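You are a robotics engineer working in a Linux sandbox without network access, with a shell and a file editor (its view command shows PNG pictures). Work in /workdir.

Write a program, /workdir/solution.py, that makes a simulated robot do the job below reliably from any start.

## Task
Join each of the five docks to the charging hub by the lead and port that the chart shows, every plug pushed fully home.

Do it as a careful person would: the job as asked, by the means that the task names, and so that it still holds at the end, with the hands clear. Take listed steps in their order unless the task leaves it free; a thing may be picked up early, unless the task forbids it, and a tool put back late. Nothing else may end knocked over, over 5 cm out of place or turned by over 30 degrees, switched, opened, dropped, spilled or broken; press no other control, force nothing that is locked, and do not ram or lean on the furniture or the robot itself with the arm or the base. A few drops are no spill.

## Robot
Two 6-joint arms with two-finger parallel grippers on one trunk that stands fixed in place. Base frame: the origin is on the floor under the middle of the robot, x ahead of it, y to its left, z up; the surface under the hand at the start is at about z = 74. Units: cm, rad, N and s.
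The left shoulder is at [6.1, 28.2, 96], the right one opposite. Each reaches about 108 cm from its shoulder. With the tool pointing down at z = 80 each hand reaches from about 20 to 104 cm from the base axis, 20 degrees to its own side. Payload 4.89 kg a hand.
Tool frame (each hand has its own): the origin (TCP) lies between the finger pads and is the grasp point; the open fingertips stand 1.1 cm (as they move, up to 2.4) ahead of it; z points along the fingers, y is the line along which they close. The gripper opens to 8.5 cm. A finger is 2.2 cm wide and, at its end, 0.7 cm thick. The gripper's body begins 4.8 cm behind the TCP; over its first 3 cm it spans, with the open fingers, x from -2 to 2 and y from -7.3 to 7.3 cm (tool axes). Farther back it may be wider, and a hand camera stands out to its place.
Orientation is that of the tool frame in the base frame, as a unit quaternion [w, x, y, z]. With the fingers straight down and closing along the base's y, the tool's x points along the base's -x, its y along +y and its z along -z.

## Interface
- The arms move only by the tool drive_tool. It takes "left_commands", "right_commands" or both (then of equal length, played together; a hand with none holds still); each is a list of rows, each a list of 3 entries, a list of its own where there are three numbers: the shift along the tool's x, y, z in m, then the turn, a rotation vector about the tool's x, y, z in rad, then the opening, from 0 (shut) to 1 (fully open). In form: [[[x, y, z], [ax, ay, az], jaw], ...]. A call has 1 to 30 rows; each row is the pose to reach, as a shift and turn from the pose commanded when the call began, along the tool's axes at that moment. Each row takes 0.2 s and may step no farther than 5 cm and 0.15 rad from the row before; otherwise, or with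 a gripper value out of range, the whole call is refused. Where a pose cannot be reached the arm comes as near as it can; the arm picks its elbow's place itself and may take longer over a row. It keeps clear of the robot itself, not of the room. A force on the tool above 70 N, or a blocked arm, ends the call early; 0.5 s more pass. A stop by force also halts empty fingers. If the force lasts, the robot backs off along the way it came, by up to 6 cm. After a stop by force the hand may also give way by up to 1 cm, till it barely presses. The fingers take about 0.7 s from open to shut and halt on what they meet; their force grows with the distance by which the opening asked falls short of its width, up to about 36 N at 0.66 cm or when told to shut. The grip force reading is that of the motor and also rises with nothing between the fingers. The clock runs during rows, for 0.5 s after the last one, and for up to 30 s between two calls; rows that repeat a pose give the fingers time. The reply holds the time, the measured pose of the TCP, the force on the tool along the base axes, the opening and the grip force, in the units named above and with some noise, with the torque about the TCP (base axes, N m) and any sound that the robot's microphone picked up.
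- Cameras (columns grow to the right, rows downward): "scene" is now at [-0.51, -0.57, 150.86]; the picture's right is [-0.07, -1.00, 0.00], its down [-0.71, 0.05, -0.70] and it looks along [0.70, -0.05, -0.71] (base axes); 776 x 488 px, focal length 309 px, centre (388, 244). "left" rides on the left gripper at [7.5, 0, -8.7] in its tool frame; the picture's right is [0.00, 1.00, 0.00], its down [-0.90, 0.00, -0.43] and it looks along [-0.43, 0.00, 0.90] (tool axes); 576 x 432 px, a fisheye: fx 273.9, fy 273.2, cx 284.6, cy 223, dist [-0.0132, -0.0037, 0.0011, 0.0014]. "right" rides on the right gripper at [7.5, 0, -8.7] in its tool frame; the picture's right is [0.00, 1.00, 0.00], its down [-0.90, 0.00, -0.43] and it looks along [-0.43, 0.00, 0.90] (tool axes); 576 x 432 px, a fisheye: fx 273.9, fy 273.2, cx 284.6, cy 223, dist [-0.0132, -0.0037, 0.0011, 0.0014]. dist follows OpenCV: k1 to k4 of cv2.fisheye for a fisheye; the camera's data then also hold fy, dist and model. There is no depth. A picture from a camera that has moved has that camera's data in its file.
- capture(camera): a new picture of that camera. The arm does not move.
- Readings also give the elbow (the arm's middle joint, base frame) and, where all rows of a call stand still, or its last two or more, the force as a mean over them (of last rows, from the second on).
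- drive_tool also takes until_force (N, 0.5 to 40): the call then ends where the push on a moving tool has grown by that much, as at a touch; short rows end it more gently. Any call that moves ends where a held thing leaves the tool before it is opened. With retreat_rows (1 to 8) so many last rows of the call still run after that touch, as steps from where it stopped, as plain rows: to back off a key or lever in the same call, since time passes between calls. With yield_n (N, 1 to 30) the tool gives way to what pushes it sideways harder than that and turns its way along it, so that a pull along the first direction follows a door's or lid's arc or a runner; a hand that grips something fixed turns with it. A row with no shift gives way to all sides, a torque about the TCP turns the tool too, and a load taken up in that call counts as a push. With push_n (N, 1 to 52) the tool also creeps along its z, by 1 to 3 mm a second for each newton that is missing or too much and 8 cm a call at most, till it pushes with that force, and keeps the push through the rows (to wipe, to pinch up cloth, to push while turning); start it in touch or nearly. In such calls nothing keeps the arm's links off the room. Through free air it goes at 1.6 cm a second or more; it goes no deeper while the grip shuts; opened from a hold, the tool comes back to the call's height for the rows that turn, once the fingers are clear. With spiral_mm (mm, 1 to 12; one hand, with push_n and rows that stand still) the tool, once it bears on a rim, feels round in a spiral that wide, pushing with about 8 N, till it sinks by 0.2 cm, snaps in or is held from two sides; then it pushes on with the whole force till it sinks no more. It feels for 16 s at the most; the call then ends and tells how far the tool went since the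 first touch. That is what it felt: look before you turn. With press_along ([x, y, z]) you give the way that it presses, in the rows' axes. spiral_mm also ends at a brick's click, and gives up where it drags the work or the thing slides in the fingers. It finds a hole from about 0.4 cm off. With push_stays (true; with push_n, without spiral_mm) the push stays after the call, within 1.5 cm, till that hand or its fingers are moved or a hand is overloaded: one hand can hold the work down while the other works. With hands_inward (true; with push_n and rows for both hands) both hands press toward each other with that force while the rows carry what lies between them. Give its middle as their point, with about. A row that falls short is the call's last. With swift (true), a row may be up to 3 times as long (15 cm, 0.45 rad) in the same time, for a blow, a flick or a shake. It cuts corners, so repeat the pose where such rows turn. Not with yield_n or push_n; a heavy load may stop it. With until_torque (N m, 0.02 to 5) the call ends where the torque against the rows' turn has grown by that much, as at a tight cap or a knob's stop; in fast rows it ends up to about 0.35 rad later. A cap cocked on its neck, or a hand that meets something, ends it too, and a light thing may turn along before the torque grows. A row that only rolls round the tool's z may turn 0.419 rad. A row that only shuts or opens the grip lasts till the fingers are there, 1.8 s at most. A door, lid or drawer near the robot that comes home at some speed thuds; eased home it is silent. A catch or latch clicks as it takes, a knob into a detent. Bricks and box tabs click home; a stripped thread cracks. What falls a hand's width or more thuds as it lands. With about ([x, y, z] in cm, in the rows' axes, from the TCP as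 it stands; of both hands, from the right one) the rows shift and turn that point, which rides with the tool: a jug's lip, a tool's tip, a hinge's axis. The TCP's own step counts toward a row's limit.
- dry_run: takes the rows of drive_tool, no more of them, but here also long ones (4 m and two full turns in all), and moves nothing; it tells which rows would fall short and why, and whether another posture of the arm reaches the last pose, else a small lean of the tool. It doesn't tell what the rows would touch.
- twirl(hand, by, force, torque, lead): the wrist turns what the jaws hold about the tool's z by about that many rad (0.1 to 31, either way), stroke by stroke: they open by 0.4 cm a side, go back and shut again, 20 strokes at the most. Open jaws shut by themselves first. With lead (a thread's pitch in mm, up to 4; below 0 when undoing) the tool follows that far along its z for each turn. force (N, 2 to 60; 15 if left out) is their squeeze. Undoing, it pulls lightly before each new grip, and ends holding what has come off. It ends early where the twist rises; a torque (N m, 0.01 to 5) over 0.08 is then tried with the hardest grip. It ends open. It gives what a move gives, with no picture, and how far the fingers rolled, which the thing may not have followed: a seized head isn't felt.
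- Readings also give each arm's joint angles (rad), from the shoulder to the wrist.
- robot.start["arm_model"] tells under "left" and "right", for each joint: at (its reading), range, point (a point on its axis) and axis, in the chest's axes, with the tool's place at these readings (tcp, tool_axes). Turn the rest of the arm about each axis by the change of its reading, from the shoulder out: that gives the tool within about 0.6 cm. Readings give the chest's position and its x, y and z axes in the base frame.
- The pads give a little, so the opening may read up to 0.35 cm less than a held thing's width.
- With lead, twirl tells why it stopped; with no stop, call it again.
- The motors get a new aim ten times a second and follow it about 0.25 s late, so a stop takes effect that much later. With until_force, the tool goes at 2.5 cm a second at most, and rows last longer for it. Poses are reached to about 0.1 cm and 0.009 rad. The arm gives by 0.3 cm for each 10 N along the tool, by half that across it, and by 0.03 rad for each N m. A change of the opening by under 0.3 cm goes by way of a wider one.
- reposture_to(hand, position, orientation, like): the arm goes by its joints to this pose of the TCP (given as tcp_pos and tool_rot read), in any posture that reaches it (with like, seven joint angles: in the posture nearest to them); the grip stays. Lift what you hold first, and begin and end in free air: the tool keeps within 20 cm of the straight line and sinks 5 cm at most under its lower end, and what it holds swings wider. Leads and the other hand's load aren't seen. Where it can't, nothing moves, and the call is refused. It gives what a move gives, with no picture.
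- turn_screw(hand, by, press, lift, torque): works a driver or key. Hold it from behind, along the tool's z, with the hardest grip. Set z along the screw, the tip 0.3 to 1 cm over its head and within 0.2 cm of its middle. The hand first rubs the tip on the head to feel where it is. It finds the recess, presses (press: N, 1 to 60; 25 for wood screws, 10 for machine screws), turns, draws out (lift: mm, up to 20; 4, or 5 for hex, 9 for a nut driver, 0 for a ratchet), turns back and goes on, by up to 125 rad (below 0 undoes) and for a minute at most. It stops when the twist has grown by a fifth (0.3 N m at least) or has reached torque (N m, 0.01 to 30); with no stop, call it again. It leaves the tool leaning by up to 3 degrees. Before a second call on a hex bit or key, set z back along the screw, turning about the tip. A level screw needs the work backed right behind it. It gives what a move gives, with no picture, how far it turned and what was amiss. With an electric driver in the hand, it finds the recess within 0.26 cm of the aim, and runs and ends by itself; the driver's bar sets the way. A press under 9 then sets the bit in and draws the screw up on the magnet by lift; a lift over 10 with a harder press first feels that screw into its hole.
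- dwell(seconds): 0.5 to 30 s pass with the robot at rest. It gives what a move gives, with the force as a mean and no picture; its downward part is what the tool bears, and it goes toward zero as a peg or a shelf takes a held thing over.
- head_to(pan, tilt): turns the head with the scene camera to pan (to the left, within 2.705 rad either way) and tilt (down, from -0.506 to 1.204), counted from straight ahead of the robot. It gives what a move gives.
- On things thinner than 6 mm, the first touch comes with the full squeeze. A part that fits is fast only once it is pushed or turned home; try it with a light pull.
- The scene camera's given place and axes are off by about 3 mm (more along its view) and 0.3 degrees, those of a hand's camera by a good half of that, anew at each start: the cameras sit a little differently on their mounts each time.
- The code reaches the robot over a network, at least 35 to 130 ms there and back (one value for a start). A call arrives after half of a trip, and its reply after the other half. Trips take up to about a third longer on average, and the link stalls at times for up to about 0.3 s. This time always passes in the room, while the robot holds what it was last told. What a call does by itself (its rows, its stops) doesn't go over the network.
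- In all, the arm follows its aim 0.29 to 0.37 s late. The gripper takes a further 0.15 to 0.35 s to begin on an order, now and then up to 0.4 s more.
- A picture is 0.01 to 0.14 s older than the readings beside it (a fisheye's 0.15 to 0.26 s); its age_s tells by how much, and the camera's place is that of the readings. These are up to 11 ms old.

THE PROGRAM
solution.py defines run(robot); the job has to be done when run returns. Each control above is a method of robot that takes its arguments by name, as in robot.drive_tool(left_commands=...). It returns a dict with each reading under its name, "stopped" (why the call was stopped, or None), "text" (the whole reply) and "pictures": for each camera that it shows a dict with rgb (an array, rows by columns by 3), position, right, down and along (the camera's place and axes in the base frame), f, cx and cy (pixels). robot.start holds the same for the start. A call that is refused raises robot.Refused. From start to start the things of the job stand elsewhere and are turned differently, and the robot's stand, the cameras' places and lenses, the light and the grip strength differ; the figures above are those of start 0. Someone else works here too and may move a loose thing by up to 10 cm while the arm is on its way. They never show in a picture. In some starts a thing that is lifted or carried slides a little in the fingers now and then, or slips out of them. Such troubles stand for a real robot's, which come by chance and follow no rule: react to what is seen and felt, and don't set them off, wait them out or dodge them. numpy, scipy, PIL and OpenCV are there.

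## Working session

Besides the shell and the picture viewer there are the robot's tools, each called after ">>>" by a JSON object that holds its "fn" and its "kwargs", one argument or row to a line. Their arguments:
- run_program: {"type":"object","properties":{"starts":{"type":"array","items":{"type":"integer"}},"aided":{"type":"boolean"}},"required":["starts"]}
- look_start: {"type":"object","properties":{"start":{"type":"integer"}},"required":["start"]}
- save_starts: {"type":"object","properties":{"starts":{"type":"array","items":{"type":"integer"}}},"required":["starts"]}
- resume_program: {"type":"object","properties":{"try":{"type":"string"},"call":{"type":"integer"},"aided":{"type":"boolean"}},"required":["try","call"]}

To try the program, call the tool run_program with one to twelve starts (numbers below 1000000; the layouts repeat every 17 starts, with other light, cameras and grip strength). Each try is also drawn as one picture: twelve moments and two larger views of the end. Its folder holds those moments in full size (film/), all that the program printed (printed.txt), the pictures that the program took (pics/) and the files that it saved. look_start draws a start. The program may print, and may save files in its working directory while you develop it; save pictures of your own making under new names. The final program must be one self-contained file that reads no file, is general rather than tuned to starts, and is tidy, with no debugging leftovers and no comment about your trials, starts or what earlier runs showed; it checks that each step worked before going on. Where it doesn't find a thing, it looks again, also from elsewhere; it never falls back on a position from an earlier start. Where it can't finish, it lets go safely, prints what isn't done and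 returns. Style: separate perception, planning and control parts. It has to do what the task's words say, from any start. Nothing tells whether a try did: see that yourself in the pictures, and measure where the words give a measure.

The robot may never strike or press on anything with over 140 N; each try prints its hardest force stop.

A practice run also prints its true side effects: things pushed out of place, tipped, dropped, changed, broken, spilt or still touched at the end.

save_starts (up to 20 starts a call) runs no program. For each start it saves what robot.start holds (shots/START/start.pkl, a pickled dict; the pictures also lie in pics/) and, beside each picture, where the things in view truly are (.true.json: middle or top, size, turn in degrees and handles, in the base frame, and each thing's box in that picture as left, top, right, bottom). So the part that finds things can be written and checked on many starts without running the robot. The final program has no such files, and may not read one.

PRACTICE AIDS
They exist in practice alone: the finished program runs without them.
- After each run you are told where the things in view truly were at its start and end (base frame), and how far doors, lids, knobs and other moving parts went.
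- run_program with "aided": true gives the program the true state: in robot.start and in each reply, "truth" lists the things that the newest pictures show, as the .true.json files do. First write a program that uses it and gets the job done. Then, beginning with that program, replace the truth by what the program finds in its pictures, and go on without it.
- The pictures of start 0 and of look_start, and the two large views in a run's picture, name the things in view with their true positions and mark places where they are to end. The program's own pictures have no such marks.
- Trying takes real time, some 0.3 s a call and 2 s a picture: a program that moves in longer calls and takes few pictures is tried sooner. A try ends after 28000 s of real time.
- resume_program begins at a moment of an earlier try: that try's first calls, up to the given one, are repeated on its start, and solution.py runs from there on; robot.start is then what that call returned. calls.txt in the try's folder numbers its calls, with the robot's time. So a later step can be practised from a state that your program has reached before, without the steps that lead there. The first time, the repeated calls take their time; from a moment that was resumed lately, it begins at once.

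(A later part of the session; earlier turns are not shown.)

```bash
cd /workdir && cat src/g_job.py src/f_control.py
```

```text
# ---------------------------------------------------------------------------
# The job
# ---------------------------------------------------------------------------

MAX_ROUNDS = 45
MAX_ATTEMPTS = 10
HOME_GAP = 0.25


class Job:
    def __init__(self, robot):
        self.robot = robot
        self.hands = {side: Hand(robot, side) for side in SIDES}
        self.front = self.hub = None
        self.ports = []
        self.wiring = {}
        self.seated = set()
        self.attempts = Counter()
        self.awkward = set()
        self.random = np.random.default_rng(0)

    def pose_both(self, pose_of):
        move_together(self.robot, [(hand, pose_of(side)) for side, hand in self.hands.items()])

    def pose_one(self, hand, pose):
        """Takes one hand to a pose while the other makes room."""
        self.pose_both(lambda side: pose if side == hand.side else park_pose(side))

    def look_both(self):
        return [hand.look() for hand in self.hands.values()]

    # Finding the ports and reading the chart

    def find_station(self):
        for rise in (0.0, 4.0, 8.0):
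            self.pose_both(lambda side: overview_pose(side, rise))
            views = self.look_both()
            self.front = find_front(views)
            if self.front is not None:
                self.hub = find_hub(self.front, views)
                return
        raise Setback("the hub and the docks were not found")

    def measure_ports(self):
        views = []
        for farther in (0.0, 8.0, -5.0):
            for outward, *angles in ((30.0, 0.0, 0.75, 0.0), (19.0, -0.45, 0.55, 0.2)):
                self.pose_both(lambda side: close_up_pose(self.front, self.hub, side, outward + farther, *angles))
                views += self.look_both()
            for hand in self.hands.values():
                for outward, *angles in ((13.0, 0.45, 0.85, -0.2), (1.0, -0.1, 0.65, 0.0)):
                    self.pose_one(hand, close_up_pose(self.front, self.hub, hand.side, outward + farther / 2, *angles))
                    views.append(hand.look())
                self.pose_one(hand, overview_pose(hand.side))
            self.ports = gather_ports(views, self.front, self.hub)
            if len(self.ports) == 2 * len(COLOURS) and min(len(port.sightings) for port in self.ports) > 1:
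                front, mounts, misses = adjust(self.ports, self.front)
                if np.percentile(misses, 90) < 1.5:
                    self.front = front
                    for side, hand in self.hands.items():
                        hand.mount = mounts[side]
                    return
        raise Setback("not all of the ports were found")

    def read_wiring(self):
        hand = self.hands["left" if self.hub < 0 else "right"]
        for aside, height, before in ((0, 32, 13), (6, 36, 11), (-8, 30, 15), (12, 33, 17), (0, 34, 22)):
            self.pose_one(hand, Pose(self.front.point(self.hub + aside, height, before), self.front.yaw, 1.15))
            self.wiring = read_chart(hand.look(), self.front, self.hub, self.ports) or {}
            if self.wiring:
                self.pose_one(hand, survey_pose(self.front, self.hub, hand.side))
                return
        raise Setback("the chart could not be read")

    # Choosing a plug

    def open_kinds(self, colour):
        return [kind for kind in KINDS if (colour, kind) not in self.seated]

    def seated_ports(self, colour):
        return [self.wiring[key] for key in self.seated if key[0] == colour]

    def survey(self, vantage):
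        """The loose plugs, and the clutter on the table, as seen from one of several vantages."""
        back, outward = SURVEY_VANTAGES[vantage % len(SURVEY_VANTAGES)]
        self.pose_both(lambda side: survey_pose(self.front, self.hub, side, back, outward))
        pictures = [LeadPicture(view, self.front) for view in self.look_both()]
        plugs = []
        for colour in filter(self.open_kinds, COLOURS):
            taken = [port.point - BODY_LENGTH / 2 * self.front.inward for port in self.seated_ports(colour)]
            plugs += loose_plugs(pictures, colour, self.open_kinds(colour), taken)
        return [plug for plug in plugs if self.attempts[plug.key] < MAX_ATTEMPTS], Clutter(pictures, self.front)

    def choose(self, plugs, clutter):
        costs = order_costs(plugs, clutter, self.wiring, self.front)
        return min(plugs, key=lambda plug: costs[plug.key] + 0.5 * max(self.attempts[plug.key] - 2, 0))

    def hand_for(self, *points):
        """The hand on whose side these points lie, or else the other if only that one reaches them."""
        hands = sorted(self.hands.values(), key=lambda hand: -SIDES[hand.side] * sum(point[1] for point in points))
        return next((hand for hand in hands if all(self.in_reach(hand, point) for point in points)), None)

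    def in_reach(self, hand, point):
        return hand.reaches(Pose(point + 2.3 * UP, self.front.yaw, GRIP_LEAN))

    # Taking a plug

    def inspect(self, hand, plug):
        """Looks at a plug from close by; returns its pose and the clutter round it."""
        pictures = []
        for pose in inspection_poses(plug.centre, self.front):
            self.pose_one(hand, pose)
            pictures.append(LeadPicture(hand.look(), self.front))
        fits = fit_lying_plug(pictures, plug.colour, plug.centre, self.open_kinds(plug.colour))
        plug = min((refine_plug(pictures, fit) for fit in fits.values()), key=lambda fit: fit.misfit)
        if plug.misfit > 0.45:
            raise Setback(f"the {plug.colour} plug is not where it was seen")
        clutter = Clutter(pictures, self.front)
        reverse = replace(plug, yaw=wrap(plug.yaw + np.pi), pitch=-plug.pitch, roll=-plug.roll)
        if len(clutter.course(plug)) < 4 and len(clutter.course(reverse)) > 10:
            plug = reverse
        return plug, clutter

    def hover(self, hand, grasp):
        hand.jaw = grasp.opening / FULL_OPENING
        self.pose_one(hand, grasp.pose.shifted(HOVER * UP))

    def shut_on(self, hand, grasp, plug):
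        """Comes down from over a grasp, feeling for anything in the way, and shuts the fingers."""
        if not (hand.move(grasp.pose.shifted(1.3 * UP), step=2.0, rest=1, until_force=4)
                and hand.settle(grasp.pose.shifted(0.9 * UP), 0.1, 3, until_force=4)):
            raise Snag(f"the fingers met something over the {plug.colour} lead")
        hand.settle(grasp.pose, 0.07, 3, until_force=4)
        if hand.pose.tcp[2] > grasp.pose.tcp[2] + 0.22:
            raise Snag(f"the fingers did not get down beside the {plug.colour} lead")
        hand.grip(0.0, rest=4)

    def take(self, hand, plug, grasp):
        self.hover(hand, grasp)
        picture = LeadPicture(hand.look(), self.front)
        if 0.3 + 1.5 * plug.misfit < Outline([picture], plug.colour, plug.centre).misfit(plug) < UNSEEN:
            raise Setback(f"the {plug.colour} lead has been moved")
        self.shut_on(hand, grasp, plug)
        kind = min(self.open_kinds(plug.colour), key=lambda kind: abs(kind.width - hand.opening))
        if abs(kind.width - 0.02 - hand.opening) > 0.12:
            raise Snag(f"the fingers did not shut on the {plug.colour} plug alone")
        centre = hand.pose.tool.T @ (plug.centre - hand.pose.tcp) * [1, 0, 1]
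        return Hold(plug.colour, kind, centre, hand.pose.lean + plug.pitch)

    def draw_out(self, hand, plug, drag):
        """Draws a plug by its cable to where the fingers can get at it."""
        self.hover(hand, drag.grasp)
        self.shut_on(hand, drag.grasp, plug)
        if not 0.1 < hand.opening < 0.9:
            raise Setback(f"the fingers missed the {plug.colour} cable")
        if hand.shift(0.8 * UP, step=1.0, until_force=4):
            hand.move(drag.goal.shifted(0.8 * UP), step=1.5, until_force=4)
        hand.move(hand.pose.at_height(drag.goal.tcp[2]), step=0.5, until_force=3)
        hand.grip(drag.grasp.opening)

    def tip_over(self, hand, plug, grasp):
        """Lays a plug flat that stands on its edge; at each attempt toward the other side."""
        self.hover(hand, grasp)
        self.shut_on(hand, grasp, plug)
        local = hand.pose.tool.T @ (plug.centre - hand.pose.tcp)
        roll = 0.75 * (-1) ** self.attempts[plug.key]
        if hand.shift(0.9 * UP, step=1.0, until_force=4):
            hand.move(Pose.aiming(plug.centre + 0.9 * UP, local, hand.pose.yaw, hand.pose.lean, roll), 1.0, until_force=4)
        hand.grip(grasp.opening)

    # Plugging in

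    def carry(self, hand, hold, pose):
        arrived = hand.move(pose, step=2.0, until_force=5)
        if abs(hand.opening - hold.kind.width) > 0.25:
            raise Setback(f"the {hold.colour} plug slipped out of the fingers")
        if not arrived:
            raise Snag(f"the {hold.colour} lead caught on the way")

    def bring(self, hand, hold, port):
        self.carry(hand, hold, hand.pose.shifted((TABLE_Z + CARRY_HEIGHT - hold.plug(hand.pose).centre[2]) * UP))
        self.carry(hand, hold, hold.facing(port, self.front, 2.0, CARRY_HEIGHT - PORT_HEIGHT))
        self.carry(hand, hold, hold.facing(port, self.front, 1.0))

    def push_home(self, hand):
        missing = np.clip(PUSH_HOME + hand.force @ self.front.inward, 4.0, PUSH_HOME)
        hand.shift(1.2 * self.front.inward, step=0.15, until_force=float(missing))

    def insert(self, hand, hold, port):
        """Pushes a plug into its port till it snaps in; if it bears on the rim, tries a little higher and lower."""
        for above in (0.0, 0.25, -0.25, 0.5):
            before = hold.facing(port, self.front, 0.35, above)
            hand.settle(before, 0.07, 5, until_force=8)
            mark = len(hand.sounds)
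            hand.shift(1.9 * self.front.inward, step=0.15, until_force=18)
            depth = (hand.pose.place(hold.tip) - port.point) @ self.front.inward
            if hand.heard("snap", mark) or depth > hold.kind.shell_length - 0.15:
                self.push_home(hand)
            if hand.heard("snap", mark):
                return
            hand.move(before.shifted(-0.4 * self.front.inward), step=0.5)
        raise Setback(f"the {hold.colour} plug did not go into its port")

    def let_go(self, hand):
        hand.grip(hand.opening + 0.9, rest=4)
        hand.shift(2.5 * UP - 0.6 * self.front.inward, step=1.0, until_force=6)

    def put_back(self, hand, origin):
        """Lays the plug in the hand down where it was taken from, or as near to there as the lead allows."""
        hand.shift(-1.5 * self.front.inward, step=1.0, until_force=5)
        for pose in (hand.pose.at_height(origin.tcp[2] + CARRY_HEIGHT), origin.shifted(CARRY_HEIGHT * UP)):
            hand.move(pose, step=2.0, until_force=5)
        hand.move(hand.pose.at_height(origin.tcp[2] + 0.1), step=1.0, until_force=3)

    def plug_in(self, hand, plug, grasp):
        hold = self.take(hand, plug, grasp)
        try:
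            self.bring(hand, hold, self.wiring[hold.key])
            self.insert(hand, hold, self.wiring[hold.key])
        except Setback:
            if hand.opening > 0.15:
                self.put_back(hand, grasp.pose)
            raise
        self.let_go(hand)
        self.seated.add(hold.key)
        self.secure(hand, hold.key)

    # Checking

    def push_again(self, hand, key, gap):
        """Takes hold of a plug in its port and pushes it home; tells whether it was there."""
        kind = key[1]
        centre = self.wiring[key].point - (BODY_LENGTH / 2 + gap + 0.35) * self.front.inward
        grasp = Grasp.at(centre, self.front.yaw, GRIP_LEAN, centre[2] - kind.height / 2, kind.width + 1.0)
        hand.jaw = grasp.opening / FULL_OPENING
        self.pose_one(hand, grasp.pose.shifted(3.0 * UP))
        there = hand.move(grasp.pose, step=1.0, until_force=4) and hand.settle(grasp.pose, 0.1, 3, until_force=4)
        if there:
            hand.grip(0.0, rest=4)
            there = abs(hand.opening - kind.width) < 0.2
        if there:
            self.push_home(hand)
        self.let_go(hand)
        return there

    def is_home(self, hand, key):
        """Looks whether a plug is fully home. One that stands out, or should be there and isn't seen, is pushed again."""
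        for _ in range(2):
            self.pose_one(hand, seat_check_pose(self.wiring[key], self.front))
            gap = seat_gap(hand.look(), self.front, self.wiring[key], key[0])
            if gap is None:
                return key in self.seated and self.push_again(hand, key, 0.2)
            if gap < HOME_GAP:
                return True
            if not self.push_again(hand, key, gap):
                return False
        return True

    def secure(self, hand, key):
        self.seated = self.seated | {key} if self.is_home(hand, key) else self.seated - {key}

    def check_all(self):
        """Looks into every port and notes which plugs are home."""
        for hand in self.hands.values():
            hand.sounds.clear()
        for key, port in sorted(self.wiring.items(), key=lambda item: self.front.along(item[1].point)):
            self.secure(self.hands["left" if port.point[1] > 0 else "right"], key)

    # The course of the work

    def handle(self, hand, plug, far):
        """Plugs a plug in if it can be taken as it lies, and otherwise gets it into a better position."""
        plug, close = self.inspect(hand, plug)
        port, tries = self.wiring[plug.key], max(self.attempts[plug.key] - 1, 0)
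        grasp = plugging_grasp(plug, close, self.front)
        if grasp and not (hand.reaches(grasp.pose) and self.in_reach(hand, port.point)):
            grasp = None
        trapped = trapped_length(plug, port, close, far, {colour for colour, _ in self.seated}) if tries < 3 else 0.0
        drag = plan_drag(plug, close, far, self.front, port, next(iter(self.seated_ports(plug.colour)), None), trapped,
                         lambda: self.random.uniform(0.0, 3.0 * tries))
        tipping = tipping_grasp(plug, close, self.front) if plug.on_edge else None
        better_drawn = (trapped or plug.key in self.awkward) and drag and drag.cost < FAIR_DRAG
        self.awkward.discard(plug.key)
        if grasp and not better_drawn:
            self.plug_in(hand, plug, grasp)
        elif tipping:
            self.tip_over(hand, plug, tipping)
        elif drag:
            self.draw_out(hand, plug, drag)
        else:
            raise Setback(f"there is no room to take the {plug.colour} lead")

    def withdraw(self, hand):
        """Lets go of whatever the hand holds and lifts it clear of the leads."""
        if hand.jaw == 0.0:
            hand.grip(hand.opening + 1.0)
        if hand.pose.tcp[2] < TABLE_Z + 9.5:
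            hand.move(hand.pose.at_height(TABLE_Z + 10.0), step=2.0, until_force=8)
        hand.move(Pose(hand.pose.at_height(TABLE_Z + 15.0).tcp - 3.0 * self.front.inward, self.front.yaw, GRIP_LEAN))
        hand.jaw = 1.0

    def attend(self, plug, far):
        self.attempts[plug.key] += 1
        hand = self.hand_for(plug.centre, self.wiring[plug.key].point) or self.hand_for(plug.centre)
        if hand is None:
            return
        try:
            self.handle(hand, plug, far)
        except Snag:
            self.awkward.add(plug.key)
        except Setback:
            pass
        self.withdraw(hand)

    def set_up(self):
        self.find_station()
        self.measure_ports()
        self.read_wiring()

    def work(self):
        self.set_up()
        vantage = idle = 0
        for _ in range(MAX_ROUNDS):
            before = len(self.seated)
            plugs, clutter = self.survey(vantage)
            if plugs:
                self.attend(self.choose(plugs, clutter), clutter)
            idle = 0 if len(self.seated) > before else idle + 1
            vantage = vantage + 1 if not plugs or idle > 2 else 0
            if len(self.seated) == len(self.wiring) or idle % 5 == 4 or any(h.heard("pop") for h in self.hands.values()):
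                self.check_all()
            if len(self.seated) == len(self.wiring) or idle > 14:
                return

    def finish(self):
        """Takes both hands clear of the work and tells what is left undone."""
        for hand in self.hands.values():
            if self.front is not None and hand.pose.tcp[2] < TABLE_Z + 14.0:
                self.withdraw(hand)
        self.pose_both(park_pose)
        for colour, kind in itertools.product(COLOURS, KINDS):
            if (colour, kind) not in self.seated:
                print(f"Not done: the {kind.name} plug of the {colour} lead is not home.")


def run(robot):
    job = Job(robot)
    for part in (job.work, job.finish):
        try:
            part()
        except (Setback, robot.Refused) as trouble:
            print(f"Stopped: {trouble}.")


# ---------------------------------------------------------------------------
# Control: the hands
# ---------------------------------------------------------------------------

class Setback(Exception):
    """A step did not work out."""


class Snag(Setback):
    """A step did not work out because something was in the way."""


class Hand:
    """One arm with its gripper and camera. Every move starts from the measured pose."""

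    def __init__(self, robot, side):
        self.robot, self.side = robot, side
        self.jaw = 1.0
        self.mount = np.zeros(6)
        self.sounds = []
        self.note(robot.start)

    def note(self, reply):
        def reading(name):
            return reply.get(f"{self.side}_{name}")

        tool = Rotation.from_quat(np.roll(reading("tool_rot"), -1)).as_matrix()
        self.pose = Pose.of(reading("tcp_pos"), tool)
        self.force = np.array(reading("force") if reading("mean force") is None else reading("mean force"), float)
        self.opening = reading("gripper_width")
        self.stopped = reply.get("stopped")
        self.sounds += [line for line in reply.get("text", "").splitlines() if line.startswith("heard")]

    def heard(self, sound, since=0):
        return any(sound in line for line in self.sounds[since:])

    def row(self, pose):
        tool = self.pose.tool
        shift = tool.T @ (pose.tcp - self.pose.tcp) / 100
        return [shift.tolist(), Rotation.from_matrix(tool.T @ pose.tool).as_rotvec().tolist(), self.jaw]

    def row_count(self, pose, step):
        by_shift = np.linalg.norm(pose.tcp - self.pose.tcp) / step
        by_turn = np.abs(pose.angles - self.pose.angles).sum() / 0.14
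        return int(np.clip(np.ceil(max(by_shift, by_turn)), 1, 26))

    def rows(self, pose, count, rest):
        rows = [self.row(self.pose.toward(pose, k / count)) for k in range(1, count + 1)]
        return rows + rows[-1:] * rest

    def drive(self, rows, **options):
        self.note(self.robot.drive_tool(**{f"{self.side}_commands": rows}, **options))
        return not self.stopped

    def reaches(self, pose):
        text = self.robot.dry_run(**{f"{self.side}_commands": [self.row(pose)]})["text"]
        return "fall short" not in text

    def move(self, pose, step=4.0, rest=0, **options):
        """Goes straight to a pose; tells whether it got there without a stop."""
        return self.drive(self.rows(pose, self.row_count(pose, step), rest), **options)

    def shift(self, shift, step=4.0, rest=0, **options):
        return self.move(self.pose.shifted(shift), step, rest, **options)

    def settle(self, pose, tolerance, tries=4, **options):
        """Goes to a pose nearby and corrects the small error that friction leaves; tells if nothing stopped it."""
        for _ in range(tries):
            if np.abs(pose.tcp - self.pose.tcp).max() < tolerance \
                    and np.abs(pose.angles - self.pose.angles).max() < 0.015:
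                break
            if not self.move(pose, step=0.5, rest=1, **options):
                return False
        return True

    def grip(self, opening, rest=2):
        self.jaw = float(np.clip(opening / FULL_OPENING, 0.0, 1.0))
        self.drive(self.rows(self.pose, 1, rest))

    def look(self):
        picture = self.robot.capture(camera=self.side)["pictures"][self.side]
        return View(picture, self.side, self.pose, self.opening, self.mount)


def move_together(robot, moves):
    """Takes each hand in the list of (hand, pose) straight to its pose, and lets it come to rest."""
    count = max(hand.row_count(pose, 4.0) for hand, pose in moves)
    reply = robot.drive_tool(**{f"{hand.side}_commands": hand.rows(pose, count, 4) for hand, pose in moves})
    for hand, _ in moves:
        hand.note(reply)
    if reply["stopped"]:
        raise Setback(f"a move was stopped: {reply['stopped']}")
```

```bash
cd /workdir && cat src/a_geom.py src/e_plan.py
```

```text
"""Joins five docks to a charging hub by the leads and ports that a chart shows.

Lengths are in cm, angles in rad and forces in N, in the robot's base frame.
The parts: geometry, perception, planning, control, and the job that uses them.
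"""
import functools
import itertools
from collections import Counter
from dataclasses import dataclass, field, replace

import cv2
import numpy as np
from scipy import ndimage
from scipy.optimize import least_squares, linear_sum_assignment
from scipy.spatial import cKDTree
from scipy.spatial.transform import Rotation

# ---------------------------------------------------------------------------
# Dimensions and geometry
# ---------------------------------------------------------------------------

UP = np.array([0.0, 0.0, 1.0])
SIDES = {"left": 1.0, "right": -1.0}
COLOURS = ("blue", "yellow", "white", "green", "red")
TABLE_Z = 74.0
PORT_HEIGHT = 4.0
BODY_LENGTH = 2.6
SLEEVE_LENGTH = 0.9
CABLE_RADIUS = 0.2
CABLE_LENGTH = 40.0
FINGER_REACH = 2.4
FINGER_WIDTH = 2.2
FINGER_THICKNESS = 0.7
FULL_OPENING = 8.5
MOUNT_SPREAD = np.array([0.15, 0.15, 0.25, 0.003, 0.003, 0.003])


@dataclass(frozen=True)
class Kind:
    """The shape of a plug: its moulded body and the metal shell ahead of it."""
    name: str
    width: float
    height: float
    shell_width: float
    shell_height: float
    shell_length: float


WIDE = Kind("wide", 1.7, 0.9, 1.2, 0.45, 0.9)
SMALL = Kind("small", 1.4, 0.8, 0.85, 0.3, 0.7)
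KINDS = (WIDE, SMALL)


def turn(axis, angle):
    return Rotation.from_euler(axis, angle).as_matrix()


def heading(yaw):
    return np.array([np.cos(yaw), np.sin(yaw), 0.0])


def bearing(vector):
    return np.arctan2(vector[1], vector[0])


def unit(vector):
    return vector / max(np.linalg.norm(vector), 1e-9)


def wrap(angle):
    return (angle + np.pi) % (2 * np.pi) - np.pi


def tool_axes(yaw, lean, roll=0.0):
    """Tool axes for fingers that point down, leant forward toward the heading yaw."""
    return turn("z", yaw) @ turn("x", roll) @ turn("y", -lean) @ np.diag([-1.0, 1.0, -1.0])


@dataclass
class Pose:
    """A pose of the tool: its TCP and the angles that tool_axes takes."""
    tcp: np.ndarray
    yaw: float = 0.0
    lean: float = 0.0
    roll: float = 0.0

    @classmethod
    def of(cls, tcp, tool):
        yaw, roll, pitch = Rotation.from_matrix(tool @ tool_axes(0.0, 0.0)).as_euler("ZXY")
        return cls(np.array(tcp, float), yaw, -pitch, roll)

    @classmethod
    def aiming(cls, target, local, yaw, lean, roll=0.0):
        """The pose with these angles in which the tool's point local lies at target."""
        return cls(target - tool_axes(yaw, lean, roll) @ local, yaw, lean, roll)

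    @property
    def angles(self):
        return np.array([self.yaw, self.lean, self.roll])

    @property
    def tool(self):
        return tool_axes(*self.angles)

    def place(self, local):
        return self.tcp + np.asarray(local) @ self.tool.T

    def shifted(self, shift):
        return Pose(self.tcp + shift, *self.angles)

    def at_height(self, z):
        return self.shifted((z - self.tcp[2]) * UP)

    def toward(self, other, share):
        return Pose(self.tcp + share * (other.tcp - self.tcp), *(self.angles + share * (other.angles - self.angles)))


def box_corners(low, high):
    return np.array(list(itertools.product(*zip(low, high))), float)


class View:
    """A picture from a hand's fisheye camera, with that camera's place and axes."""

    LENS_RADIUS = 1.07

    def __init__(self, picture, side, pose, opening, mount):
        self.rgb = np.asarray(picture["rgb"], np.float32)
        self.side, self.pose, self.opening = side, pose, opening
        self.focal = np.array([picture["f"], picture["fy"]], float)
        self.middle = np.array([picture["cx"], picture["cy"]], float)
        self.dist = np.asarray(picture["dist"], float)
        u, _, vt = np.linalg.svd(np.array([picture[k] for k in ("right", "down", "along")], float))
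        self.given = np.asarray(picture["position"], float), u @ vt
        self.remount(mount)
        self.clear = self._clear_pixels()

    def _clear_pixels(self):
        """Marks the pixels that lie inside the lens's circle and are not hidden by the hand."""
        gap, tip = self.opening / 2, FINGER_REACH - 1.2 * (self.opening / FULL_OPENING) ** 3
        pad = box_corners([-1.2, gap - 0.1, tip - 4.5], [1.2, gap + 1.4, tip + 0.1])
        links = box_corners([-2.0, max(gap - 1.0, 0.0), -7.8], [1.3, gap + 3.2, tip - 3.5])
        palm = box_corners([-2.0, -4.0, -7.8], [1.4, 4.0, -4.8])
        hidden = np.zeros(self.rgb.shape[:2], np.uint8)
        for part in (pad, pad * [1, -1, 1], links, links * [1, -1, 1], palm):
            cv2.fillConvexPoly(hidden, cv2.convexHull(self.project(self.pose.place(part)).astype(np.int32)), 1)
        inside = np.linalg.norm((self.pixels() - self.middle) / self.focal, axis=-1) < self.LENS_RADIUS
        return ndimage.binary_erosion(inside & (hidden == 0), iterations=3)

    def remount(self, mount):
        """Corrects the given camera pose by a shift and a turn in the camera's own axes."""
        position, axes = self.given
        self.position = position + mount[:3] @ axes
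        self.axes = Rotation.from_rotvec(mount[3:]).as_matrix() @ axes
        return self

    def _stretch(self, angle):
        return 1 + angle ** 2 * np.polyval(self.dist[::-1], angle ** 2)

    def project(self, points):
        local = (np.asarray(points, float) - self.position) @ self.axes.T
        radius = np.maximum(np.hypot(local[..., 0], local[..., 1]), 1e-9)
        angle = np.minimum(np.arctan2(radius, local[..., 2]), 1.6)
        scale = angle * self._stretch(angle) / radius
        return self.middle + self.focal * local[..., :2] * scale[..., None]

    def rays(self, pixels):
        flat = (np.asarray(pixels, float) - self.middle) / self.focal
        radius = np.maximum(np.linalg.norm(flat, axis=-1, keepdims=True), 1e-9)
        angle = radius
        for _ in range(4):
            angle = radius / self._stretch(angle)
        return np.concatenate([flat * np.sin(angle) / radius, np.cos(angle)], axis=-1) @ self.axes

    def on_level(self, pixels, z):
        """Where the rays of these pixels meet the level plane at z, and how far away that is."""
        rays = self.rays(pixels)
        distance = (z - self.position[2]) / np.minimum(rays[..., 2], -0.05)
        return self.position + rays * distance[..., None], distance

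    def pixels(self):
        return np.indices(self.rgb.shape[:2])[::-1].transpose(1, 2, 0).astype(float)

    def sees(self, pixels):
        limits = np.array(self.clear.shape[::-1]) - 1
        pixels = np.clip(np.round(pixels), 0, limits).astype(int)
        return self.clear[pixels[..., 1], pixels[..., 0]]

    def sample(self, points):
        """The picture's colours at a grid of points in the room, and which of them are seen."""
        pixels = self.project(points).astype(np.float32)
        return cv2.remap(self.rgb, pixels[..., 0], pixels[..., 1], cv2.INTER_LINEAR), self.sees(pixels)


def grid(origin, across, down, columns, rows):
    """Points origin + c * across + r * down, as an array of rows by columns by 3."""
    return origin + np.multiply.outer(rows, down)[:, None] + np.multiply.outer(columns, across)[None]


# ---------------------------------------------------------------------------
# Planning
# ---------------------------------------------------------------------------

GRIP_LEAN = 0.3
HOVER = 7.0
CARRY_HEIGHT = 6.2
PUSH_HOME = 22.0
FAIR_DRAG = 25.0
SURVEY_VANTAGES = ((0.0, 0.0), (11.0, 0.0), (-5.0, -9.0), (4.0, 14.0))

HAND_OUTLINE = np.vstack([box_corners([-1.1, -2.4, 0.0], [1.1, 2.4, 2.4]),
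                          box_corners([-1.8, -5.0, -7.8], [1.8, 5.0, -3.0]),
                          box_corners([-3.8, -3.8, -16.0], [3.8, 3.8, -8.5]),
                          box_corners([-5.0, -5.0, -30.0], [5.0, 5.0, -16.0]),
                          box_corners([4.0, -2.5, -13.0], [10.0, 2.5, -7.0])])


def clear_of_front(pose, front, margin=0.3):
    return front.before(pose.place(HAND_OUTLINE)).min() > margin


def park_pose(side):
    return Pose(np.array([45.0, 43.0 * SIDES[side], 100.0]), 0.0, 0.15)


def overview_pose(side, rise=0.0):
    return Pose(np.array([56.0 - rise, 20.0 * SIDES[side], 93.0 + rise]), 0.0, 0.75)


def close_up_pose(front, hub, side, outward, yaw, lean, roll):
    """A pose that looks at the ports so far outward from the hub's middle; mirrored for the right hand."""
    sign = SIDES[side]
    target = front.point(hub - sign * outward, PORT_HEIGHT)
    return Pose.aiming(target, [1.0, 0.0, 12.0], front.yaw + sign * yaw, lean, sign * roll)


def survey_pose(front, hub, side, back=0.0, outward=0.0):
    along = hub + 2.0 - SIDES[side] * (22.0 + outward)
    return Pose(front.point(along, 22.0, 19.0 + back), front.yaw, 0.25)


def inspection_poses(point, front):
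    """Three poses from which a point on the table is seen close by, from different directions."""
    poses = [Pose.aiming(point, [2.2, 0.0, 11.5], front.yaw, lean, roll)
             for lean, roll in ((0.75, 0.0), (0.12, 0.38), (0.12, -0.38))]
    return [pose.shifted(min(0.0, front.before(pose.tcp) - 3.5) * front.inward) for pose in poses]


def seat_check_pose(port, front):
    return Pose.aiming(port.point, [1.2, 0.0, 10.5], front.yaw, 0.4)


@dataclass
class Grasp:
    """Where the tool goes to take something, and how wide the fingers are open on the way down."""
    pose: Pose
    opening: float

    @classmethod
    def at(cls, point, yaw, lean, floor, opening):
        """A grasp with the middle of the fingertips over a point and their lowest corner at floor."""
        pose = Pose.aiming(point, [0.0, 0.0, FINGER_REACH], wrap(yaw), lean)
        drop = FINGER_REACH * np.cos(lean) + FINGER_WIDTH / 2 * abs(np.sin(lean)) + 0.02
        return cls(pose.at_height(floor + drop), opening)

    def hits(self, points, margin=CABLE_RADIUS + 0.08):
        """How many of these points on cables lie where the fingers come down, or between them."""
        tip, slope = self.pose.place([0.0, 0.0, FINGER_REACH]), np.tan(self.pose.lean)
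        x, y, z = ((points - tip) @ turn("z", self.pose.yaw)).T
        rise = np.maximum(z, 0.0)
        return int(((z > slope * np.maximum(x, -FINGER_WIDTH / 2) - CABLE_RADIUS)
                    & (x < FINGER_WIDTH / 2 + margin) & (x > -FINGER_WIDTH / 2 - margin - slope * rise)
                    & (np.abs(y) < self.opening / 2 + FINGER_THICKNESS + margin + 0.2 * rise)).sum())

    def is_free(self, points, margin=CABLE_RADIUS + 0.08):
        return self.hits(points, margin) < 5


def usual_grasp(plug, forward=-0.2, gap=0.55):
    floor = max(TABLE_Z + 0.12, plug.centre[2] - plug.kind.height / 2)
    return Grasp.at(plug.place([forward, 0.0, 0.0]), plug.yaw, GRIP_LEAN - plug.pitch, floor, plug.breadth + 2 * gap)


def feasible(pose, front):
    return abs(pose.yaw) < 2.4 and clear_of_front(pose, front)


def plugging_grasp(plug, clutter, front):
    """A grasp that is firm enough to push the plug home and touches no cable, or None."""
    if plug.on_edge or abs(plug.pitch) > 0.2:
        return None
    points = clutter.apart_from(plug)
    grasps = (usual_grasp(plug, forward, gap) for gap in (0.55, 0.3) for forward in (-0.2, 0.1, -0.5))
    return next((grasp for grasp in grasps if feasible(grasp.pose, front) and grasp.is_free(points)), None)


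def tipping_grasp(plug, clutter, front):
    """A grasp by which a plug that stands on its edge can be tipped over, or None."""
    points = clutter.apart_from(plug)
    for yaw in sorted((plug.yaw, plug.yaw + np.pi), key=lambda yaw: abs(wrap(yaw - front.yaw))):
        grasp = Grasp.at(plug.centre, yaw, 0.1, TABLE_Z + 0.5, 2.4)
        if feasible(grasp.pose, front) and front.before(plug.centre) > 12.0 and grasp.is_free(points, 0.8):
            return grasp
    return None


def ground_distance(points):
    """A function that tells how near a set of places comes to these points, as seen from above."""
    tree = cKDTree(np.vstack([points[:, :2], [[0.0, 0.0]]]))
    return lambda places: tree.query(np.reshape(places, (-1, 3))[:, :2])[0].min()


def trapped_length(plug, port, close, far, anchored):
    """How far back a plug's cable runs under an anchored lead that the plug would be carried over; 0 if it does not."""
    course, length = close.course(plug), 0.0
    for colour in anchored - {plug.colour}:
        points = close.apart_from(plug, colours=[colour])
        if ground_distance(np.vstack([points, far.points[colour]]))(np.linspace(plug.centre, port.point, 100)) < 0.4:
            for k, place in enumerate(course, 1):
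                offsets = points - place
                if ((np.linalg.norm(offsets[:, :2], axis=1) < 0.5) & (offsets[:, 2] > 0.15)).sum() > 4:
                    length = max(length, k * COURSE_STEP)
    return length


@dataclass
class Drag:
    """A grasp on a cable, and the pose to which it is drawn so that its plug trails into the open."""
    grasp: Grasp
    goal: Pose
    cost: float


def trailing(plug, start, end):
    """How a plug ends up whose cable is drawn straight from start to end."""
    centre = plug.centre * [1, 1, 0]
    length = np.linalg.norm(centre - start)
    for point in np.linspace(start, end, 12):
        centre = point + length * unit(centre - point)
    return Plug(plug.colour, plug.kind, centre + resting_height(plug.kind, 0.0) * UP, bearing(centre - end))


def cable_grasps(course, points, front, trapped):
    """The best few grasps on a cable: each with the length up to it, the cable's heading there, and a cost."""
    options = []
    for k in range(2, len(course) - 2):
        reach, tangent = (k + 1) * COURSE_STEP, bearing(course[k - 2] - course[k + 2])
        yaw = min((tangent, tangent + np.pi), key=lambda yaw: abs(wrap(yaw - front.yaw)))
        floor = max(TABLE_Z + 0.02, course[k][2] - 0.7)
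        grasp = Grasp.at(course[k], yaw, 0.04, floor, 1.3)
        cost = (0.4 * reach + 3.0 * (floor - TABLE_Z) + FAIR_DRAG * (reach < trapped) + 4.0 * (not grasp.is_free(points, 0.7))
                + (0.0 if grasp.is_free(points) else 30.0 + 0.3 * grasp.hits(points)))
        if feasible(grasp.pose, front):
            options.append((grasp, reach, tangent, cost))
    chosen = []
    for option in sorted(options, key=lambda option: option[3]):
        if all(abs(option[1] - other[1]) > 2.0 for other in chosen):
            chosen.append(option)
    return chosen[:4]


def plan_drag(plug, close, far, front, port, anchor, trapped, chance):
    """The best way to draw a plug out by its cable, or None.

    anchor is the port of the lead's other end if that is in; chance() is added to each cost, to try other ways.
    """
    course = close.course(plug)
    points = close.apart_from(plug, course)
    distant = far.apart_from(plug, course)
    around = np.vstack([points, distant[np.linalg.norm(distant - plug.centre, axis=1) > 14.0]])
    to_any, to_raised = ground_distance(around), ground_distance(around[around[:, 2] > TABLE_Z + 0.9])
    drags = []
    for grasp, reach, tangent, grasp_cost in cable_grasps(course, points, front, trapped):
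        start = grasp.pose.tcp * [1, 1, 0]
        for swing, length in itertools.product(np.arange(-1.5, 1.51, 0.25), np.arange(4.0, 23.0, 2.0)):
            end = start + length * heading(tangent + np.pi + swing)
            landed = trailing(plug, start, end)
            turned = np.clip(wrap(landed.yaw - tangent), -1.2, 1.2)
            goal = Grasp.at(end, grasp.pose.yaw + turned, grasp.pose.lean, TABLE_Z + 0.2, grasp.opening).pose
            spans = [np.linalg.norm((point - anchor.point)[:2]) if anchor else 0.0 for point in (start, end)]
            if spans[1] > max(spans[0], CABLE_LENGTH - reach - 3.0) or not feasible(goal, front):
                continue
            path, ahead = np.linspace(start, end, 24), front.before(landed.centre)
            cost = (grasp_cost + 0.25 * length + abs(swing) + 2.0 * abs(wrap(landed.yaw - front.yaw))
                    + 6.0 * max(0.0, 4.0 - to_any(landed.centre))
                    + 5.0 * max(0.0, 1.5 - to_any(np.linspace(landed.centre, end, 20)))
                    + 12.0 * max(0.0, 2.2 - to_raised(path[2:])) + 2.0 * max(0.0, 1.5 - to_any(path[2:]))
                    + 0.6 * max(0.0, 13.0 - ahead) + 1.0 * max(0.0, ahead - 26.0)
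                    + 0.005 * front.along(landed.centre - port.point) ** 2
                    + 20.0 * (not feasible(usual_grasp(landed).pose, front)))
            drags.append(Drag(grasp, goal, cost + chance()))
    return min(drags, key=lambda drag: drag.cost, default=None)


@dataclass
class Hold:
    """How a plug sits in the fingers: its middle in the tool's frame, and the lean that makes it level."""
    colour: str
    kind: Kind
    centre: np.ndarray
    lean: float

    @property
    def key(self):
        return self.colour, self.kind

    @property
    def tip(self):
        forward = tool_axes(0.0, self.lean).T @ heading(0.0)
        return self.centre + (BODY_LENGTH / 2 + self.kind.shell_length) * forward

    def plug(self, pose):
        return Plug(self.colour, self.kind, pose.place(self.centre), pose.yaw, self.lean - pose.lean, pose.roll)

    def facing(self, port, front, before, above=0.0):
        """The pose that holds the plug's tip so far before and above a port's mouth."""
        return Pose.aiming(port.point - before * front.inward + above * UP, self.tip, front.yaw, self.lean)


def cable_exit(port, front):
    return port.point - (BODY_LENGTH + SLEEVE_LENGTH) * front.inward


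def expected_course(start, end, end_way, front):
    """Roughly how a cable will run from a plug that is home to its other end, which it leaves toward end_way."""
    t = np.linspace(0.0, 1.0, 60)[:, None]
    for bulge in np.arange(2.0, 30.0):
        course = ((1 - t) ** 2 * ((1 - t) * start + 3 * t * (start - bulge * front.inward))
                  + t ** 2 * (t * end + 3 * (1 - t) * (end + bulge * end_way)))
        if np.linalg.norm(np.diff(course, axis=0), axis=1).sum() > CABLE_LENGTH - 3.0:
            break
    return course


class Prospect:
    """How a lead will lie once those of its loose plugs that are taken have been plugged in."""

    def __init__(self, colour, loose, taken, clutter, wiring, front):
        self.foreseen, self.dragged = bool(taken), 0.0
        self.plugs = {plug.kind: plug for plug in loose if plug.kind not in taken}
        exits = {kind: cable_exit(wiring[colour, kind], front) for kind in KINDS}
        if not taken:
            points = clutter.points[colour]
        elif not self.plugs:
            points = expected_course(*exits.values(), -front.inward, front)
        else:
            (plug,), (kind,) = self.plugs.values(), taken
            bend = plug.tail(8.0)
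            line = (exits[kind] - bend) * [1, 1, 0]
            self.dragged = max(0.0, np.linalg.norm(line) + 13.0 - CABLE_LENGTH)
            if self.dragged > 2.0:
                plug = trailing(plug, bend * [1, 1, 0], (bend + (self.dragged - 2.0) * unit(line)) * [1, 1, 0])
            self.plugs = {plug.kind: plug}
            points = expected_course(exits[kind], plug.tail(), -heading(plug.yaw), front)[:45]
        self.distance = ground_distance(points)

    @functools.lru_cache(maxsize=None)
    def burying(self, other, kind):
        """How likely this lead is in the way of a plug in another prospect."""
        plug = other.plugs[kind]
        if not self.foreseen:
            return 0.0 if other is self else ramp(-self.distance(plug.centre), -2.5 - other.foreseen, -1.5)
        over_cable = 0.0 if other is self else ramp(-self.distance(np.linspace(plug.tail(), plug.tail(8.0), 9)), -3, -1)
        return max(ramp(-self.distance(plug.centre), -5.5, -2.0), 0.6 * over_cable)


def order_costs(plugs, clutter, wiring, front):
    """For each loose plug, the least trouble that is foreseen for the rest of the job if it is taken next."""
    loose = {colour: [plug for plug in plugs if plug.colour == colour] for colour in COLOURS}

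    @functools.lru_cache(maxsize=None)
    def prospect(colour, taken):
        return Prospect(colour, loose[colour], taken, clutter, wiring, front)

    def trouble(plug, done):
        prospects = {colour: prospect(colour, frozenset(k for c, k in done if c == colour)) for colour in COLOURS}
        own = prospects.pop(plug.colour)
        buried = sum(other.burying(own, plug.kind) for other in (own, *prospects.values()))
        half_done = sum(len(other.plugs) == 1 for other in prospects.values())
        return (buried * (2.0 if len(own.plugs) == 1 else 1.0) + min(0.15 * own.dragged, 1.5) + 0.1 * half_done
                + least_trouble(done | {plug.key}))

    @functools.lru_cache(maxsize=None)
    def least_trouble(done):
        return min((trouble(plug, done) for plug in plugs if plug.key not in done), default=0.0)

    return {plug.key: trouble(plug, frozenset()) + 0.004 * front.before(plug.centre) for plug in plugs}
```

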